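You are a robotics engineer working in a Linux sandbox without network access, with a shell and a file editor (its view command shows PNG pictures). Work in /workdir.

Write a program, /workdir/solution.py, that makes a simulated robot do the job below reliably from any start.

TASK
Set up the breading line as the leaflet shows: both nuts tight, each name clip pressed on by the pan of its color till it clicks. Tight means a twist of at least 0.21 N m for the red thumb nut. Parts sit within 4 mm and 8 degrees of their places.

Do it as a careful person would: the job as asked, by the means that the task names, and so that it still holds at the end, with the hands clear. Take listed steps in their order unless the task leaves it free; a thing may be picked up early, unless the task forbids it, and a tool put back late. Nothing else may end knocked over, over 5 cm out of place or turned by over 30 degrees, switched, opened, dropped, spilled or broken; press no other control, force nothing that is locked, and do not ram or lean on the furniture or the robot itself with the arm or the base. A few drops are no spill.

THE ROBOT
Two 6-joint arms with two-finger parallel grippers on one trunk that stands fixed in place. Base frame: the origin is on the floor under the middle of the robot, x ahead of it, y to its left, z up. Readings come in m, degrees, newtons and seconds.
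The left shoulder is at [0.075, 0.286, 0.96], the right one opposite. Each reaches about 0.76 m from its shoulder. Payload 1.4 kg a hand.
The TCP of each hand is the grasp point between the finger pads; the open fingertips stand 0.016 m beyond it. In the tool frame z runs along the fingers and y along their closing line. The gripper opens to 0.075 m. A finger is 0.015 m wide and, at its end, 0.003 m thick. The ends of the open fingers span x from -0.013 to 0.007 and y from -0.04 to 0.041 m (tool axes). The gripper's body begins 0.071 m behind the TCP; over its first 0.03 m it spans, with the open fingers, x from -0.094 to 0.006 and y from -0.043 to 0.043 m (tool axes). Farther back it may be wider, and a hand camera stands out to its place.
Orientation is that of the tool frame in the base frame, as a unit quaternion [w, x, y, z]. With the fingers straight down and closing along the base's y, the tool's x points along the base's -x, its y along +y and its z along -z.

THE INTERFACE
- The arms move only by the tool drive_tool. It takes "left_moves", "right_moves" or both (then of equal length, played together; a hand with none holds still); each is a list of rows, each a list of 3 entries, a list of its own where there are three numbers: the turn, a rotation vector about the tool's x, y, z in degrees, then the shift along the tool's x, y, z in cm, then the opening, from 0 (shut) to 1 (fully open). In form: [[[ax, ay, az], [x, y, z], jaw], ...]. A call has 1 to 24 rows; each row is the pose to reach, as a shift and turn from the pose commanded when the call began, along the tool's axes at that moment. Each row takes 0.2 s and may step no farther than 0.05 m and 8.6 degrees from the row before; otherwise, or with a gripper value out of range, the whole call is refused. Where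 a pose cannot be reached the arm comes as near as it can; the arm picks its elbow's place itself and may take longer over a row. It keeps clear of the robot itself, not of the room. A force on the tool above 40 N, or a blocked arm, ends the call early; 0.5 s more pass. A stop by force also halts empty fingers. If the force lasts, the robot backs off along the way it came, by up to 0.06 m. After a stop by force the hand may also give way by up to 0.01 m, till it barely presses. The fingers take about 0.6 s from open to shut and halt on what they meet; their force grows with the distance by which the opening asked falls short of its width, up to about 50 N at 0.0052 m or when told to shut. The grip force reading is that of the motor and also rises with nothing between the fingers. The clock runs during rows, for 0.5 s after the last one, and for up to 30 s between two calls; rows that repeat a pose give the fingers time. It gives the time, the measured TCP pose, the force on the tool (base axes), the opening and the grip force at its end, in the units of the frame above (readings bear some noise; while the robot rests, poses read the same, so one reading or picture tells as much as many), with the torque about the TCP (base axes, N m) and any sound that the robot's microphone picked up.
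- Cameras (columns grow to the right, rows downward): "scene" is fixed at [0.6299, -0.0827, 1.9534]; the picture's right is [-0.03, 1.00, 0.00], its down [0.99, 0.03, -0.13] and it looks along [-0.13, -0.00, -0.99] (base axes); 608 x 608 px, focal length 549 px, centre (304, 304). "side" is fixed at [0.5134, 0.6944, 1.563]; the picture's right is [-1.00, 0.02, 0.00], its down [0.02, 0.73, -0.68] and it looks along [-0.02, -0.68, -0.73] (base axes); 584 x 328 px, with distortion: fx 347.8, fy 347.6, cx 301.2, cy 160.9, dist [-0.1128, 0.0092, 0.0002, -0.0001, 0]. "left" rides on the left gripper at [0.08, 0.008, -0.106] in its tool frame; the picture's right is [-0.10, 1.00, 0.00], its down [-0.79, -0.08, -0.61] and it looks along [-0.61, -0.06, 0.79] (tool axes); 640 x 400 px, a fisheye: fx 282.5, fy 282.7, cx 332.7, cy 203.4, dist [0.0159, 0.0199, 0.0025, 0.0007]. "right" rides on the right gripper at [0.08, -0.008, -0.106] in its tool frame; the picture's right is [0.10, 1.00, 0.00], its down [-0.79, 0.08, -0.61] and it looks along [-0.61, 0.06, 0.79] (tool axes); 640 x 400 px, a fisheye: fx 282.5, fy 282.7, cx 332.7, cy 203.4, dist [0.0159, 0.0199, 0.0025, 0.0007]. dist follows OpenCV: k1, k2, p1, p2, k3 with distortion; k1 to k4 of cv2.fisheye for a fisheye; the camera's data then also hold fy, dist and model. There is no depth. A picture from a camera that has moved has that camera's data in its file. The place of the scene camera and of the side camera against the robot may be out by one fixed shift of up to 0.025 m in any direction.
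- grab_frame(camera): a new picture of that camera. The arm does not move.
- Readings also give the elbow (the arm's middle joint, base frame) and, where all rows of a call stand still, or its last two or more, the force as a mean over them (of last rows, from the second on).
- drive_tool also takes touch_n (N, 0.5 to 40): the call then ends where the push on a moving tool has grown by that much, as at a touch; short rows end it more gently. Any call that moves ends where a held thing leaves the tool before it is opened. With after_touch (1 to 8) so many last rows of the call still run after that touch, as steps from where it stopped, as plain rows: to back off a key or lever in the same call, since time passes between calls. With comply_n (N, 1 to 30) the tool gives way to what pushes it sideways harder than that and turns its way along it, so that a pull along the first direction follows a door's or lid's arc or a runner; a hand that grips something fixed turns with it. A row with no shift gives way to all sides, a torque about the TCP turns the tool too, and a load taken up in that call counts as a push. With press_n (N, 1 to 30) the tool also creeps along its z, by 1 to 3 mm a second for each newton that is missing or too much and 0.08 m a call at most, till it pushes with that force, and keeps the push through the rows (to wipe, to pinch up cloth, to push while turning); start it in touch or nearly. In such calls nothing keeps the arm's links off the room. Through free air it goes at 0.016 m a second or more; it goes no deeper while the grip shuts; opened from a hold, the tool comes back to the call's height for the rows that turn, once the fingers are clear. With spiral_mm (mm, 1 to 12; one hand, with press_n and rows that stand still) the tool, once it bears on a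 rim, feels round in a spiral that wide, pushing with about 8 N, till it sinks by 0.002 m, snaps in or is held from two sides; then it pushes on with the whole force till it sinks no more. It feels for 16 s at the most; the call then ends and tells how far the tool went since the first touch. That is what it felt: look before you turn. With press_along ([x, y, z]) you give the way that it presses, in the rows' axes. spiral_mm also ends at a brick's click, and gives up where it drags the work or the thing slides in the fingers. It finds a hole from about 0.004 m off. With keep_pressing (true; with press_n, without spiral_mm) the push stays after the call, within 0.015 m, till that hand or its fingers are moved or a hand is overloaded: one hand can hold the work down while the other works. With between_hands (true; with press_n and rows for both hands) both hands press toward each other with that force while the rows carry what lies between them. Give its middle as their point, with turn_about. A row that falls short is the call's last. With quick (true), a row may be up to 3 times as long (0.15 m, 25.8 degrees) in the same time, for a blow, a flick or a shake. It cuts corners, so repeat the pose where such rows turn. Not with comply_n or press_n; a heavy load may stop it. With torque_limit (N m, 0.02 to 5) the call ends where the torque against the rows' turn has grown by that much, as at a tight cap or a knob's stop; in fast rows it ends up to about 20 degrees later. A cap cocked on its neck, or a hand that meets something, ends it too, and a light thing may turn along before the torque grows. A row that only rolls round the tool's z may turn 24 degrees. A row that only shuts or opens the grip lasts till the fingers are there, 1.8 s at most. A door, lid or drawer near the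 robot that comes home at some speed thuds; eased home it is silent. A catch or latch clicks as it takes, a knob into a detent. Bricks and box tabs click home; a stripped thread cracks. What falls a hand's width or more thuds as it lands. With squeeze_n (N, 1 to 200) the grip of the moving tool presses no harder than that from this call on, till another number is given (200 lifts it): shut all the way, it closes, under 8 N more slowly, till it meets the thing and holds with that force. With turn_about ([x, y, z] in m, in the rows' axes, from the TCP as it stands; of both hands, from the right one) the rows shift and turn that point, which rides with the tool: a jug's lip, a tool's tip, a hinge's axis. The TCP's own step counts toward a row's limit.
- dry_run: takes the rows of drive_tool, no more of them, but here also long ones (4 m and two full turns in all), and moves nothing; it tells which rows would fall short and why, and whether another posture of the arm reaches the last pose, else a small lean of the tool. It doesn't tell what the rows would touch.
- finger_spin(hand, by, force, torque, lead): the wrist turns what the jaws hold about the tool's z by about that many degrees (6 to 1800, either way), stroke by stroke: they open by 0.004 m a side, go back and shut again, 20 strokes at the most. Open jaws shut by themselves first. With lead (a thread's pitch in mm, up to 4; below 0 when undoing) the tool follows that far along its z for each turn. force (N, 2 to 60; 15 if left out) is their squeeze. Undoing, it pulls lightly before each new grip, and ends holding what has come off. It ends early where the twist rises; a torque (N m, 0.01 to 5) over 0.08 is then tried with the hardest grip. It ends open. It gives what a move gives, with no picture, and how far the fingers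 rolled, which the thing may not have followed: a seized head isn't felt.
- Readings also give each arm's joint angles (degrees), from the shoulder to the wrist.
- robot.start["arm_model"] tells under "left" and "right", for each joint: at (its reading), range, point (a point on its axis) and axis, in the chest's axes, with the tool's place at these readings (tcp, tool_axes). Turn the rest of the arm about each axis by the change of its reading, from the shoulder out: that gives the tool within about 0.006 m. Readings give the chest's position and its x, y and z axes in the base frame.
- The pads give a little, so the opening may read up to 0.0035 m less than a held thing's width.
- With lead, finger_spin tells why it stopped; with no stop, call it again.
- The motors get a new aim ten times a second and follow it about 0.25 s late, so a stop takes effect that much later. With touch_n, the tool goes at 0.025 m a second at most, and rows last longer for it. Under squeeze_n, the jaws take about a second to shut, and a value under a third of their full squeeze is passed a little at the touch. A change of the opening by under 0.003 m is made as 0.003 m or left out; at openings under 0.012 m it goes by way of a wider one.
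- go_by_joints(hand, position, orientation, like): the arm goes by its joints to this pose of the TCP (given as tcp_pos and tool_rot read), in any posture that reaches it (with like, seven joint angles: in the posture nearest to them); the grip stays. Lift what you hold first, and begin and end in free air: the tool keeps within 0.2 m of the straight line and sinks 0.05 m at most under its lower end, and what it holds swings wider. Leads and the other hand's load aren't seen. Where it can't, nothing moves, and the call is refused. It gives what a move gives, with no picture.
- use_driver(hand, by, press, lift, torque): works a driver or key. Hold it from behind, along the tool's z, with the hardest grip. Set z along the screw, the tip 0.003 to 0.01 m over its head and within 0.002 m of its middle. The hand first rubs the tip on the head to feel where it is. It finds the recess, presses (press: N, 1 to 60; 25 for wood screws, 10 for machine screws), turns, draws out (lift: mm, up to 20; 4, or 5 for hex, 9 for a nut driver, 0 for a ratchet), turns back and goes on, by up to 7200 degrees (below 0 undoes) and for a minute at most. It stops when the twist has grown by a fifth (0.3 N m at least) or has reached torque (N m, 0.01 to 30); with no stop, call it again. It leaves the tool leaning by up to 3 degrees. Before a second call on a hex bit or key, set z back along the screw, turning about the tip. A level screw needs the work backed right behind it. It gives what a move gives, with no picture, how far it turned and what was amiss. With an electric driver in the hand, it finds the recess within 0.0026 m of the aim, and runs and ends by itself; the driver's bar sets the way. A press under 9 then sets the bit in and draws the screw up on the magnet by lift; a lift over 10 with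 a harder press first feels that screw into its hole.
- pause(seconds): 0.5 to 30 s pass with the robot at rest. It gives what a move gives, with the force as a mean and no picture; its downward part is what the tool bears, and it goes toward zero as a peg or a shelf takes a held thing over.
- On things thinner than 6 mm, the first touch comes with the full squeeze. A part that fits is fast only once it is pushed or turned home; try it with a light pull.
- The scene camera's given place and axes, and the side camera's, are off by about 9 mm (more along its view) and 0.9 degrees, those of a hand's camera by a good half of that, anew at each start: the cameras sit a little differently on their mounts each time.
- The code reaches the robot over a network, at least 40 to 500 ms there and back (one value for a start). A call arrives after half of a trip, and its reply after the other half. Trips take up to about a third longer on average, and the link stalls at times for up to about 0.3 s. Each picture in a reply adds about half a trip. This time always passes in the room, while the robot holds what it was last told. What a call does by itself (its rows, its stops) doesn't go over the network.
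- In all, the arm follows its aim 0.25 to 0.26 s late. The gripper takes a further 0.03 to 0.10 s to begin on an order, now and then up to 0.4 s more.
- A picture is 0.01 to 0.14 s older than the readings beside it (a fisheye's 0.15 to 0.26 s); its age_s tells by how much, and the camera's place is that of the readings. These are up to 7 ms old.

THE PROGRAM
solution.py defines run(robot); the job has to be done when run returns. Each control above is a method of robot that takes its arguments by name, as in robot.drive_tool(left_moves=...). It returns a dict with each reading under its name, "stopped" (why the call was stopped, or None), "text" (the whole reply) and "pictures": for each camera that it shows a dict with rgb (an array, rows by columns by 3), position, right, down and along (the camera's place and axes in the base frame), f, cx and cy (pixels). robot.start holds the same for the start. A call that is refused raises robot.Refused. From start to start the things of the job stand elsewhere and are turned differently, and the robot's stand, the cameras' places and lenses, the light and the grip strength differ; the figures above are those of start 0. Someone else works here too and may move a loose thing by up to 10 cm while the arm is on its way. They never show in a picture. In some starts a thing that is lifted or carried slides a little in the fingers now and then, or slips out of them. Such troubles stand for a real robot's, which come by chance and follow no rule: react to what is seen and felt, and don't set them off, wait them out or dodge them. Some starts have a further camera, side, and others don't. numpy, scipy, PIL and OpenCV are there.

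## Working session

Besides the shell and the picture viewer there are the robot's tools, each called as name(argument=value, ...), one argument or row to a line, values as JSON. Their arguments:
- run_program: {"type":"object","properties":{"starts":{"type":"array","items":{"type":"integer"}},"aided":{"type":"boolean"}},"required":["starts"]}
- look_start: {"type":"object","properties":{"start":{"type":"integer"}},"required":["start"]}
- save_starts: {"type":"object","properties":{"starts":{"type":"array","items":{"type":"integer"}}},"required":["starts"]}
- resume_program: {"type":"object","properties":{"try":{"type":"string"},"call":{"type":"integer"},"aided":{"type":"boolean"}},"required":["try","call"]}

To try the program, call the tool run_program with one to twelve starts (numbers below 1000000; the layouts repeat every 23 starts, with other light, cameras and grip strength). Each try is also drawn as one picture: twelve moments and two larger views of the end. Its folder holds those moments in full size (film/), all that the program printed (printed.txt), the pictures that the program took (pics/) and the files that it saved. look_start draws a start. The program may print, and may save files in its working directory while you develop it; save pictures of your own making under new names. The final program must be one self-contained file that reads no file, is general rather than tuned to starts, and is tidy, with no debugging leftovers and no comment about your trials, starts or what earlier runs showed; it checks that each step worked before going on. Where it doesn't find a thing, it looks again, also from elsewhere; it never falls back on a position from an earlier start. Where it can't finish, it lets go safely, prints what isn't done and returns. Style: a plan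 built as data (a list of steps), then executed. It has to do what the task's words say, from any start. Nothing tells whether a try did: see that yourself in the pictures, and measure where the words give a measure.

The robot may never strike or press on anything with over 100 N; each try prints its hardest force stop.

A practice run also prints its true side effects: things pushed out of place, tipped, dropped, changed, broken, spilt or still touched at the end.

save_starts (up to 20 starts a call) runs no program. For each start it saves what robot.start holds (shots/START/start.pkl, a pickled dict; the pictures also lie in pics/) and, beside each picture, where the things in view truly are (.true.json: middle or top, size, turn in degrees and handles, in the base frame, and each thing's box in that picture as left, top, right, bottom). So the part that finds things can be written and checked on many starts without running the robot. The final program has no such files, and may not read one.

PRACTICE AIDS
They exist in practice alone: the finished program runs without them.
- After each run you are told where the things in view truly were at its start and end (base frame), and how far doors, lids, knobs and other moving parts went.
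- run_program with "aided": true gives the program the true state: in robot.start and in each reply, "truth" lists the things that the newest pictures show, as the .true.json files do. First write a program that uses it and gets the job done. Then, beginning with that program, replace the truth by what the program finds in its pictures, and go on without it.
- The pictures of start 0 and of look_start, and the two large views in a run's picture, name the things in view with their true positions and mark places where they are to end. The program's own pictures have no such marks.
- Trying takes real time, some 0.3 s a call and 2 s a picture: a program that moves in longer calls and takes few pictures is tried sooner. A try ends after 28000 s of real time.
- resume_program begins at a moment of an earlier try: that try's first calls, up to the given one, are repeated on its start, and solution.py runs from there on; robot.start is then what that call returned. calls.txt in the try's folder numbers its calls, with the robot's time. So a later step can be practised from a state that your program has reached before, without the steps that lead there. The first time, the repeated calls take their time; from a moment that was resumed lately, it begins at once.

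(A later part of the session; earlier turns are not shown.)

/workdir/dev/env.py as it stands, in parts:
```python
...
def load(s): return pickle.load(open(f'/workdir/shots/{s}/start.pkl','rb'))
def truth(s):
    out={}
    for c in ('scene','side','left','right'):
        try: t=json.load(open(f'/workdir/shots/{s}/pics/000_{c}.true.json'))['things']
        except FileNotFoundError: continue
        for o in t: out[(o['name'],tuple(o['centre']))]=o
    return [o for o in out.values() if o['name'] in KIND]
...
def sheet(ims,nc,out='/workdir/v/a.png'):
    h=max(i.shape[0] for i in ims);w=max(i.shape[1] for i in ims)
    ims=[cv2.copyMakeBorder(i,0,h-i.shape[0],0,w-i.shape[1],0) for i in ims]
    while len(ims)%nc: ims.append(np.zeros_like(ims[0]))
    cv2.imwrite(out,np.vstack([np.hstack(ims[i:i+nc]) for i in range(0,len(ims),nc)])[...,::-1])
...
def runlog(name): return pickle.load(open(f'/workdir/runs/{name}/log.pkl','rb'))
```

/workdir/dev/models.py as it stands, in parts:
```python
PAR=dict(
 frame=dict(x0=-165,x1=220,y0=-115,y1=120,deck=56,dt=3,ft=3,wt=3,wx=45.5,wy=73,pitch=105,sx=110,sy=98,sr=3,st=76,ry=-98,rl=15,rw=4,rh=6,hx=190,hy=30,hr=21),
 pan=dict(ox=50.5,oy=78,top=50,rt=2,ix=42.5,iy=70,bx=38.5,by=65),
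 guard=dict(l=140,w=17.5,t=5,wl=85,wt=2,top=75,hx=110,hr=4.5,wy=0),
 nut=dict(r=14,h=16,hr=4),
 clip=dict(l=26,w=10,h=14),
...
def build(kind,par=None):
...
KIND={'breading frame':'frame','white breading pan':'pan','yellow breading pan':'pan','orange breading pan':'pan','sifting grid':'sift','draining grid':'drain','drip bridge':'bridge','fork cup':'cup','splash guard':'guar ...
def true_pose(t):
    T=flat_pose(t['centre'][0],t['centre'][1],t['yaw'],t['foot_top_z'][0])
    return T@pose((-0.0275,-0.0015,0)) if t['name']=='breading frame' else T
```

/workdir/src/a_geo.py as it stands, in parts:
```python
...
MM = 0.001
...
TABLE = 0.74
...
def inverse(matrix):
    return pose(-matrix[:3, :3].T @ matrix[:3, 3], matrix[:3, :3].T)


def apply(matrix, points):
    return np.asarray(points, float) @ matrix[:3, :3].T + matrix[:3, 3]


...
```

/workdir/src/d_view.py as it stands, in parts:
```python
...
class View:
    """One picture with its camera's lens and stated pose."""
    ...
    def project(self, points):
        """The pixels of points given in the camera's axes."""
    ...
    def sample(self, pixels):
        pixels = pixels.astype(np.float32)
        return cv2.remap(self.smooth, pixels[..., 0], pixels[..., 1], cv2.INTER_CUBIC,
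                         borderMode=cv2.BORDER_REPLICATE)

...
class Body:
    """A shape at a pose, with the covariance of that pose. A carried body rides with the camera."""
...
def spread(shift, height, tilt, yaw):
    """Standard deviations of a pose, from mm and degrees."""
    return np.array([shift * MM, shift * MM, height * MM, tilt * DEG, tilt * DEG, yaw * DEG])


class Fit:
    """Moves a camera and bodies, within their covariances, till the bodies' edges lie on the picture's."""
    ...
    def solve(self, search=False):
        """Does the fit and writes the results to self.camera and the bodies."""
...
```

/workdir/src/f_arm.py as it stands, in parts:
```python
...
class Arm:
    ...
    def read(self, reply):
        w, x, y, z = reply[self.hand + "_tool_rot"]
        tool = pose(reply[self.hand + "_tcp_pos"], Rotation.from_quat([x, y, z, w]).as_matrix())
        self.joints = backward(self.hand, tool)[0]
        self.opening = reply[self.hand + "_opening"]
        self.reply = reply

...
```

run_program(
  starts=[47,48,52,55,60,61,65,68],
)

```text
start 47: the program ran to its end; ended at 95 s after 34 calls; force stops 0; side effects: none; picture: runs/013_start47/film.png
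truly, at the start (base frame, m): breading frame middle [0.603, -0.205, 0.778], turned -91.0 degrees; white breading pan middle [0.579, 0.123, 0.765], turned 6.0 degrees; yellow breading pan middle [0.766, 0.255, 0.765], turned 29.0 degrees; orange breading pan middle [0.432, 0.171, 0.765], turned -1.0 degrees; sifting grid middle [0.804, -0.425, 0.761], turned -23.0 degrees; draining grid middle [0.595, -0.55, 0.761], turned 169.0 degrees; drip bridge middle [0.435, -0.434, 0.755], turned 86.0 degrees; drip bridge middle [0.42, -0.58, 0.755], turned 13.0 degrees; fork cup middle [0.495, -0.629, 0.782], turned -169.0 degrees; splash guard middle [0.443, -0.149, 0.777], turned -92.0 degrees; starch name clip middle [0.366, -0.165, 0.747], turned -83.0 degrees; egg name clip middle [0.369, -0.072, 0.747], turned 103.0 degrees; crumbs name clip middle [0.366, -0.276, 0.747], turned 25.0 degrees; red thumb nut middle [0.473, 0.034, 0.748], turned 137.0 degrees; red thumb nut middle [0.437, -0.346, 0.748], turned 158.0 degrees
truly, at the end (base frame, m): breading frame middle [0.603, -0.205, 0.778], turned -91.0 degrees; white breading pan middle [0.579, 0.123, 0.765], turned 6.0 degrees; yellow breading pan middle [0.766, 0.255, 0.765], turned 29.0 degrees; orange breading pan middle [0.432, 0.171, 0.765], turned -1.0 degrees; sifting grid middle [0.804, -0.425, 0.761], turned -23.0 degrees; draining grid middle [0.595, -0.55, 0.761], turned 169.0 degrees; drip bridge middle [0.435, -0.434, 0.755], turned 86.0 degrees; drip bridge middle [0.42, -0.58, 0.755], turned 13.0 degrees; fork cup middle [0.495, -0.629, 0.782], turned -169.0 degrees; splash guard middle [0.443, -0.149, 0.777], turned -92.0 degrees; starch name clip middle [0.366, -0.165, 0.747], turned -83.0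 degrees; egg name clip middle [0.369, -0.072, 0.747], turned 103.0 degrees; crumbs name clip middle [0.366, -0.276, 0.747], turned 25.0 degrees; red thumb nut middle [0.473, 0.034, 0.748], turned 137.0 degrees; red thumb nut middle [0.437, -0.346, 0.748], turned 158.0 degrees
0.95 0.87

start 48: the program ran to its end; ended at 96 s after 39 calls; force stops 0; side effects: none; picture: runs/013_start48/film.png
truly, at the start (base frame, m): breading frame middle [0.667, 0.011, 0.778], turned -87.0 degrees; white breading pan middle [0.595, 0.388, 0.765], turned 1.0 degrees; yellow breading pan middle [0.789, 0.372, 0.765], turned -112.0 degrees; orange breading pan middle [0.46, 0.376, 0.765], turned -177.0 degrees; sifting grid middle [0.688, -0.258, 0.761], turned 94.0 degrees; draining grid middle [0.546, -0.282, 0.761], turned 21.0 degrees; drip bridge middle [0.474, -0.441, 0.755], turned -164.0 degrees; drip bridge middle [0.46, -0.25, 0.755], turned -1.0 degrees; fork cup middle [0.77, -0.385, 0.782], turned -160.0 degrees; splash guard middle [0.494, 0.052, 0.777], turned 92.0 degrees; starch name clip middle [0.424, 0.104, 0.747], turned -44.0 degrees; egg name clip middle [0.423, 0.171, 0.747], turned -71.0 degrees; crumbs name clip middle [0.42, 0.017, 0.747], turned -54.0 degrees; red thumb nut middle [0.547, 0.254, 0.748], turned -79.0 degrees; red thumb nut middle [0.502, -0.154, 0.748], turned -153.0 degrees
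truly, at the end (base frame, m): breading frame middle [0.667, 0.011, 0.778], turned -87.0 degrees; white breading pan middle [0.595, 0.388, 0.765], turned 1.0 degrees; yellow breading pan middle [0.789, 0.372, 0.765], turned -112.0 degrees; orange breading pan middle [0.46, 0.376, 0.765], turned -177.0 degrees; sifting grid middle [0.688, -0.258, 0.761], turned 94.0 degrees; draining grid middle [0.546, -0.282, 0.761], turned 21.0 degrees; drip bridge middle [0.474, -0.441, 0.755], turned -164.0 degrees; drip bridge middle [0.46, -0.25, 0.755], turned -1.0 degrees; fork cup middle [0.77, -0.385, 0.782], turned -160.0 degrees; splash guard middle [0.494, 0.052, 0.777], turned 92.0 degrees; starch name clip middle [0.424, 0.104, 0.747], turned -44.0 degrees; egg name clip middle [0.423, 0.171, 0.747], turned -71.0 degrees; crumbs name clip middle [0.42, 0.017, 0.747], turned -54.0 degrees; red thumb nut middle [0.547, 0.254, 0.748], turned -79.0 degrees; red thumb nut middle [0.502, -0.154, 0.748], turned -153.0 degrees
0.91 0.94

start 52: the program ran to its end; ended at 92 s after 36 calls; force stops 0; side effects: none; picture: runs/013_start52/film.png
truly, at the start (base frame, m): breading frame middle [0.656, -0.071, 0.778], turned 86.0 degrees; white breading pan middle [0.549, 0.245, 0.765], turned 0.0 degrees; yellow breading pan middle [0.794, 0.253, 0.765], turned 144.0 degrees; orange breading pan middle [0.408, 0.185, 0.765], turned -6.0 degrees; sifting grid middle [0.735, -0.429, 0.761], turned 29.0 degrees; draining grid middle [0.707, -0.564, 0.761], turned -81.0 degrees; drip bridge middle [0.408, -0.399, 0.755], turned 8.0 degrees; drip bridge middle [0.449, -0.548, 0.755], turned -21.0 degrees; fork cup middle [0.561, -0.316, 0.782],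 turned -156.0 degrees; splash guard middle [0.466, -0.103, 0.777], turned -90.0 degrees; starch name clip middle [0.407, -0.095, 0.747], turned 68.0 degrees; egg name clip middle [0.379, -0.02, 0.747], turned -97.0 degrees; crumbs name clip middle [0.41, -0.168, 0.747], turned -102.0 degrees; red thumb nut middle [0.377, 0.051, 0.748], turned -23.0 degrees; red thumb nut middle [0.392, -0.3, 0.748], turned -119.0 degrees
truly, at the end (base frame, m): breading frame middle [0.656, -0.071, 0.778], turned 86.0 degrees; white breading pan middle [0.549, 0.245, 0.765], turned 0.0 degrees; yellow breading pan middle [0.794, 0.253, 0.765], turned 144.0 degrees; orange breading pan middle [0.408, 0.185, 0.765], turned -6.0 degrees; sifting grid middle [0.735, -0.429, 0.761], turned 29.0 degrees; draining grid middle [0.707, -0.564, 0.761], turned -81.0 degrees; drip bridge middle [0.408, -0.399, 0.755], turned 8.0 degrees; drip bridge middle [0.449, -0.548, 0.755], turned -21.0 degrees; fork cup middle [0.561, -0.316, 0.782], turned -156.0 degrees; splash guard middle [0.466, -0.103, 0.777], turned -90.0 degrees; starch name clip middle [0.407, -0.095, 0.747], turned 68.0 degrees; egg name clip middle [0.379, -0.02, 0.747], turned -97.0 degrees; crumbs name clip middle [0.41, -0.168, 0.747], turned -102.0 degrees; red thumb nut middle [0.377, 0.051, 0.748], turned -23.0 degrees; red thumb nut middle [0.392, -0.3, 0.748], turned -119.0 degrees
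0.94 0.91

start 55: the program ran to its end; ended at 92 s after 37 calls; force stops 0; side effects: none; picture: runs/013_start55/film.png
truly, at the start (base frame, m): breading frame middle [0.696, 0.017, 0.778], turned -92.0 degrees; white breading pan middle [0.614, 0.354, 0.765], turned -9.0 degrees; yellow breading pan middle [0.795, 0.377, 0.765], turned 171.0 degrees; orange breading pan middle [0.47, 0.414, 0.765], turned 0.0 degrees; sifting grid middle [0.685, -0.269, 0.761], turned -3.0 degrees; draining grid middle [0.606, -0.436, 0.761], turned -118.0 degrees; drip bridge middle [0.553, -0.258, 0.755], turned -94.0 degrees; drip bridge middle [0.448, -0.276, 0.755], turned 11.0 degrees; fork cup middle [0.473, -0.482, 0.782], turned 114.0 degrees; splash guard middle [0.501, 0.046, 0.777], turned -90.0 degrees; starch name clip middle [0.437, 0.031, 0.747], turned 160.0 degrees; egg name clip middle [0.416, 0.087, 0.747], turned -22.0 degrees; crumbs name clip middle [0.434, -0.033, 0.747], turned 69.0 degrees; red thumb nut middle [0.489, 0.239, 0.748], turned -27.0 degrees; red thumb nut middle [0.47, -0.135, 0.748], turned 7.0 degrees
truly, at the end (base frame, m): breading frame middle [0.696, 0.017, 0.778], turned -92.0 degrees; white breading pan middle [0.614, 0.354, 0.765], turned -9.0 degrees; yellow breading pan middle [0.795, 0.377, 0.765], turned 171.0 degrees; orange breading pan middle [0.47, 0.414, 0.765], turned 0.0 degrees; sifting grid middle [0.685, -0.269, 0.761], turned -3.0 degrees; draining grid middle [0.606, -0.436, 0.761], turned -118.0 degrees; drip bridge middle [0.553, -0.258, 0.755], turned -94.0 degrees; drip bridge middle [0.448, -0.276, 0.755], turned 11.0 degrees; fork cup middle [0.473, -0.482, 0.782],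 turned 114.0 degrees; splash guard middle [0.501, 0.046, 0.777], turned -90.0 degrees; starch name clip middle [0.437, 0.031, 0.747], turned 160.0 degrees; egg name clip middle [0.416, 0.087, 0.747], turned -22.0 degrees; crumbs name clip middle [0.434, -0.033, 0.747], turned 69.0 degrees; red thumb nut middle [0.489, 0.239, 0.748], turned -27.0 degrees; red thumb nut middle [0.47, -0.135, 0.748], turned 7.0 degrees
0.92 0.96

start 60: the program ran to its end; ended at 106 s after 39 calls; force stops 0; side effects: none; picture: runs/013_start60/film.png
truly, at the start (base frame, m): breading frame middle [0.659, 0.067, 0.778], turned -89.0 degrees; white breading pan middle [0.526, 0.384, 0.765], turned -1.0 degrees; yellow breading pan middle [0.691, 0.444, 0.765], turned 136.0 degrees; orange breading pan middle [0.378, 0.371, 0.765], turned -19.0 degrees; sifting grid middle [0.686, -0.243, 0.761], turned 106.0 degrees; draining grid middle [0.477, -0.219, 0.761], turned -14.0 degrees; drip bridge middle [0.485, -0.494, 0.755], turned 85.0 degrees; drip bridge middle [0.364, -0.281, 0.755], turned -180.0 degrees; fork cup middle [0.548, -0.371, 0.782], turned 174.0 degrees; splash guard middle [0.479, 0.032, 0.777], turned -84.0 degrees; starch name clip middle [0.387, 0.091, 0.747], turned -74.0 degrees; egg name clip middle [0.328, 0.131, 0.747], turned -96.0 degrees; crumbs name clip middle [0.385, 0.019, 0.747], turned 168.0 degrees; red thumb nut middle [0.396, 0.245, 0.748], turned -76.0 degrees; red thumb nut middle [0.321, -0.071, 0.748], turned -38.0 degrees
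truly, at the end (base frame, m): breading frame middle [0.659, 0.067, 0.778], turned -89.0 degrees; white breading pan middle [0.526, 0.384, 0.765], turned -1.0 degrees; yellow breading pan middle [0.691, 0.444, 0.765], turned 136.0 degrees; orange breading pan middle [0.378, 0.371, 0.765], turned -19.0 degrees; sifting grid middle [0.686, -0.243, 0.761], turned 106.0 degrees; draining grid middle [0.477, -0.219, 0.761], turned -14.0 degrees; drip bridge middle [0.485, -0.494, 0.755], turned 85.0 degrees; drip bridge middle [0.364, -0.281, 0.755], turned -180.0 degrees; fork cup middle [0.548, -0.371, 0.782], turned 174.0 degrees; splash guard middle [0.479, 0.032, 0.777], turned -84.0 degrees; starch name clip middle [0.387, 0.091, 0.747], turned -74.0 degrees; egg name clip middle [0.328, 0.131, 0.747], turned -96.0 degrees; crumbs name clip middle [0.385, 0.019, 0.747], turned 168.0 degrees; red thumb nut middle [0.396, 0.245, 0.748], turned -76.0 degrees; red thumb nut middle [0.321, -0.071, 0.748], turned -38.0 degrees
0.94 0.94

start 61: the program ran to its end; ended at 91 s after 34 calls; force stops 0; side effects: none; picture: runs/013_start61/film.png
truly, at the start (base frame, m): breading frame middle [0.724, 0.034, 0.778], turned -88.0 degrees; white breading pan middle [0.55, 0.325, 0.765], turned 0.0 degrees; yellow breading pan middle [0.719, 0.358, 0.765], turned -132.0 degrees; orange breading pan middle [0.414, 0.343, 0.765], turned -172.0 degrees; sifting grid middle [0.782, -0.291, 0.761], turned -97.0 degrees; draining grid middle [0.576, -0.404, 0.761], turned -103.0 degrees; drip bridge middle [0.594, -0.269, 0.755], turned 68.0 degrees; drip bridge middle [0.423, -0.301, 0.755], turned -162.0 degrees; fork cup middle [0.488, -0.503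, 0.782], turned -94.0 degrees; splash guard middle [0.443, 0.0, 0.777], turned -90.0 degrees; starch name clip middle [0.373, 0.077, 0.747], turned 13.0 degrees; egg name clip middle [0.529, -0.034, 0.747], turned -52.0 degrees; crumbs name clip middle [0.39, -0.092, 0.747], turned 102.0 degrees; red thumb nut middle [0.515, 0.153, 0.748], turned -147.0 degrees; red thumb nut middle [0.493, -0.16, 0.748], turned 177.0 degrees
truly, at the end (base frame, m): breading frame middle [0.724, 0.034, 0.778], turned -88.0 degrees; white breading pan middle [0.55, 0.325, 0.765], turned 0.0 degrees; yellow breading pan middle [0.719, 0.358, 0.765], turned -132.0 degrees; orange breading pan middle [0.414, 0.343, 0.765], turned -172.0 degrees; sifting grid middle [0.782, -0.291, 0.761], turned -97.0 degrees; draining grid middle [0.576, -0.404, 0.761], turned -103.0 degrees; drip bridge middle [0.594, -0.269, 0.755], turned 68.0 degrees; drip bridge middle [0.423, -0.301, 0.755], turned -162.0 degrees; fork cup middle [0.488, -0.503, 0.782], turned -94.0 degrees; splash guard middle [0.443, 0.0, 0.777], turned -90.0 degrees; starch name clip middle [0.373, 0.077, 0.747], turned 13.0 degrees; egg name clip middle [0.529, -0.034, 0.747], turned -52.0 degrees; crumbs name clip middle [0.39, -0.092, 0.747], turned 102.0 degrees; red thumb nut middle [0.515, 0.153, 0.748], turned -147.0 degrees; red thumb nut middle [0.493, -0.16, 0.748], turned 177.0 degrees
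0.95 0.94

start 65: the program ran to its end; ended at 93 s after 39 calls; force stops 0; side effects: none; picture: runs/013_start65/film.png
truly, at the start (base frame, m): breading frame middle [0.573, 0.119, 0.778], turned 100.0 degrees; white breading pan middle [0.448, 0.442, 0.765], turned 7.0 degrees; yellow breading pan middle [0.699, 0.451, 0.765], turned -94.0 degrees; orange breading pan middle [0.316, 0.442, 0.765], turned -5.0 degrees; sifting grid middle [0.576, -0.238, 0.761], turned 90.0 degrees; draining grid middle [0.429, -0.241, 0.761], turned -73.0 degrees; drip bridge middle [0.456, -0.341, 0.755], turned 105.0 degrees; drip bridge middle [0.283, -0.193, 0.755], turned -11.0 degrees; fork cup middle [0.65, -0.163, 0.782], turned -19.0 degrees; splash guard middle [0.33, 0.179, 0.777], turned -90.0 degrees; starch name clip middle [0.285, 0.083, 0.747], turned -90.0 degrees; egg name clip middle [0.267, 0.272, 0.747], turned 71.0 degrees; crumbs name clip middle [0.381, -0.053, 0.747], turned 94.0 degrees; red thumb nut middle [0.387, 0.308, 0.748], turned 147.0 degrees; red thumb nut middle [0.41, -0.153, 0.748], turned 71.0 degrees
truly, at the end (base frame, m): breading frame middle [0.573, 0.119, 0.778], turned 100.0 degrees; white breading pan middle [0.448, 0.442, 0.765], turned 7.0 degrees; yellow breading pan middle [0.699, 0.451, 0.765], turned -94.0 degrees; orange breading pan middle [0.316, 0.442, 0.765], turned -5.0 degrees; sifting grid middle [0.576, -0.238, 0.761], turned 90.0 degrees; draining grid middle [0.429, -0.241, 0.761], turned -73.0 degrees; drip bridge middle [0.456, -0.341, 0.755], turned 105.0 degrees; drip bridge middle [0.283, -0.193, 0.755], turned -11.0 degrees; fork cup middle [0.65, -0.163, 0.782], turned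 -19.0 degrees; splash guard middle [0.33, 0.179, 0.777], turned -90.0 degrees; starch name clip middle [0.285, 0.083, 0.747], turned -90.0 degrees; egg name clip middle [0.267, 0.272, 0.747], turned 71.0 degrees; crumbs name clip middle [0.381, -0.053, 0.747], turned 94.0 degrees; red thumb nut middle [0.387, 0.308, 0.748], turned 147.0 degrees; red thumb nut middle [0.41, -0.153, 0.748], turned 71.0 degrees
0.94 0.93

start 68: the program ran to its end; ended at 97 s after 39 calls; force stops 0; side effects: none; picture: runs/013_start68/film.png
truly, at the start (base frame, m): breading frame middle [0.686, 0.014, 0.778], turned -104.0 degrees; white breading pan middle [0.615, 0.33, 0.765], turned -4.0 degrees; yellow breading pan middle [0.806, 0.342, 0.765], turned 146.0 degrees; orange breading pan middle [0.469, 0.466, 0.765], turned -180.0 degrees; sifting grid middle [0.686, -0.394, 0.761], turned -81.0 degrees; draining grid middle [0.739, -0.267, 0.761], turned 106.0 degrees; drip bridge middle [0.576, -0.259, 0.755], turned -77.0 degrees; drip bridge middle [0.464, -0.318, 0.755], turned 6.0 degrees; fork cup middle [0.541, -0.468, 0.782], turned 77.0 degrees; splash guard middle [0.488, 0.044, 0.777], turned -91.0 degrees; starch name clip middle [0.416, 0.056, 0.747], turned -101.0 degrees; egg name clip middle [0.414, 0.126, 0.747], turned -90.0 degrees; crumbs name clip middle [0.416, -0.073, 0.747], turned -138.0 degrees; red thumb nut middle [0.471, 0.237, 0.748], turned -91.0 degrees; red thumb nut middle [0.486, -0.17, 0.748], turned 58.0 degrees
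truly, at the end (base frame, m): breading frame middle [0.686, 0.014, 0.778], turned -104.0 degrees; white breading pan middle [0.615, 0.33, 0.765], turned -4.0 degrees; yellow breading pan middle [0.806, 0.342, 0.765], turned 146.0 degrees; orange breading pan middle [0.469, 0.466, 0.765], turned -180.0 degrees; sifting grid middle [0.686, -0.394, 0.761], turned -81.0 degrees; draining grid middle [0.739, -0.267, 0.761], turned 106.0 degrees; drip bridge middle [0.576, -0.259, 0.755], turned -77.0 degrees; drip bridge middle [0.464, -0.318, 0.755], turned 6.0 degrees; fork cup middle [0.541, -0.468, 0.782], turned 77.0 degrees; splash guard middle [0.488, 0.044, 0.777], turned -91.0 degrees; starch name clip middle [0.416, 0.056, 0.747], turned -101.0 degrees; egg name clip middle [0.414, 0.126, 0.747], turned -90.0 degrees; crumbs name clip middle [0.416, -0.073, 0.747], turned -138.0 degrees; red thumb nut middle [0.471, 0.237, 0.748], turned -91.0 degrees; red thumb nut middle [0.486, -0.17, 0.748], turned 58.0 degrees
0.93 0.93
```

```bash
cd /workdir; cat >> dev/env.py <<'E'
SH={k:build(k) for k in PAR}
def scene_fit(s,view):
    bodies=[Body(o['name'],SH[KIND[o['name']]],true_pose(o),spread(.5,.2,.1,.3)) for o in truth(s%23)]
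    return Fit(view,view.stated,np.diag(spread(14,16,.6,.6)**2),bodies).solve(search=True)
def scenes():
    for s in range(40): yield s,View(load(s)['pictures']['scene'])
    for f in sorted(glob.glob('/workdir/runs/01[23]_*')):
        st,log=runlog(os.path.basename(f)); yield int(f.split('start')[1]),View([d for n,k,d in log if n=='grab_frame' and k['camera']=='scene'][0]['pictures']['scene'])
E
cat > t.py <<'E'
exec(open('dev/env.py').read())
C={};cams={};ims=[]
PT={'frame':[(x,y,56) for x in(-140,-50,50,180) for y in(-88,88)],'pan':[(x,y,50) for x in(-46,46) for y in(-50,0,50)],'guard':[(x,y,5) for x in(-128,-95,95,128) for y in(-8,8)],'nut':[(9,0,16),(-9,0,16),(0,9,16),(0,-9,16)],'clip':[(x,y,14) for x in(-20,-10,0,10,20) for y in(-5,0,5)],'bridge':[(x,y,13) for x in(-9,9) for y in(-45,-30,30,45)],'cup':[(18.5*np.cos(a),18.5*np.sin(a),85) for a in range(12)],'sift':[(x,y,12) for x in range(-30,31,5) for y in(-20,0,20)],'drain':[(x,y,12) for x in range(-30,31,5) for y in(-20,0,20)]}
for s,v in scenes():
    f=scene_fit(s,v); cams[s]=f.camera
    inv=inverse(f.camera)
    X,Y=np.meshgrid(np.arange(.42,.8,.01),np.arange(-.55,.55,.01)); T=np.median(v.sample(v.project(apply(inv,np.dstack([X,Y,0*X+TABLE])))).reshape(-1,3),0)
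    C.setdefault('table',[]).append(T)
    for b in f.bodies:
        if b.agreement>.4 or KIND[b.name]=='cup':
            c=v.sample(v.project(apply(inv@b.pose,np.array(PT[KIND[b.name]])*MM))[None])[0].mean(0); l=np.log((c+4)/(T+4))
            C.setdefault(b.name,[]).append([l.mean(),l[0]-l[1],l[1]-l[2],b.agreement])
    if s>40:
        X,Y=np.meshgrid(np.arange(0.9,0.25,-.002),np.arange(.6,-.65,-.002),indexing='ij'); ims.append(v.sample(v.project(apply(inv,np.dstack([X,Y,0*X+TABLE+.02])))).clip(0,255).astype('u1'))
pickle.dump(cams,open('cams.pkl','wb'))
for k,c in C.items(): print(k.ljust(20),len(c),*np.percentile(c,[3,50,97],axis=0))
sheet(ims,3)
E
time python t.py
```

```text
table                49 [75.26 77.55 78.02] [102.91 103.72 105.01] [133.64 135.59 143.04]
breading frame       49 [ 0.27 -0.01 -0.02  0.67] [0.49 0.02 0.01 0.77] [0.72 0.04 0.04 0.82]
white breading pan   49 [ 0.6  -0.02 -0.    0.81] [0.78 0.02 0.04 0.91] [0.89 0.05 0.07 0.95]
yellow breading pan  49 [0.12 0.13 0.85 0.83] [0.28 0.19 0.98 0.91] [0.4  0.24 1.06 0.94]
orange breading pan  46 [0.06 0.34 0.27 0.54] [0.22 0.53 0.43 0.92] [0.38 0.59 0.61 0.96]
sifting grid         49 [-0.29 -0.41 -0.4   0.61] [-0.13 -0.33 -0.37  0.77] [-0.04 -0.26 -0.33  0.86]
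draining grid        49 [-0.25  0.12 -0.28  0.71] [-0.07  0.15 -0.23  0.8 ] [ 0.05  0.19 -0.19  0.87]
drip bridge          94 [-0.03 -0.48  0.27  0.72] [ 0.14 -0.4   0.35  0.78] [ 0.32 -0.3   0.39  0.84]
fork cup             49 [-0.07 -0.01 -0.02  0.47] [0.28 0.01 0.01 0.72] [0.72 0.04 0.05 0.79]
splash guard         48 [ 0.21 -0.02 -0.01  0.57] [ 0.56 -0.01  0.    0.81] [0.64 0.01 0.03 0.88]
starch name clip     49 [ 0.32 -0.01 -0.    0.66] [0.65 0.02 0.04 0.9 ] [0.8  0.05 0.07 0.96]
egg name clip        45 [0.   0.03 0.12 0.71] [0.3  0.15 0.68 0.88] [0.59 0.23 1.12 0.97]
crumbs name clip     45 [0.19 0.08 0.08 0.76] [0.42 0.33 0.27 0.89] [0.69 0.46 0.4  0.96]
red thumb nut        92 [-0.15  0.48  0.03  0.5 ] [0.07 0.73 0.08 0.79] [0.24 0.87 0.1  0.91]
real	1m28.932s
user	2m52.963s
sys	0m1.745s
```

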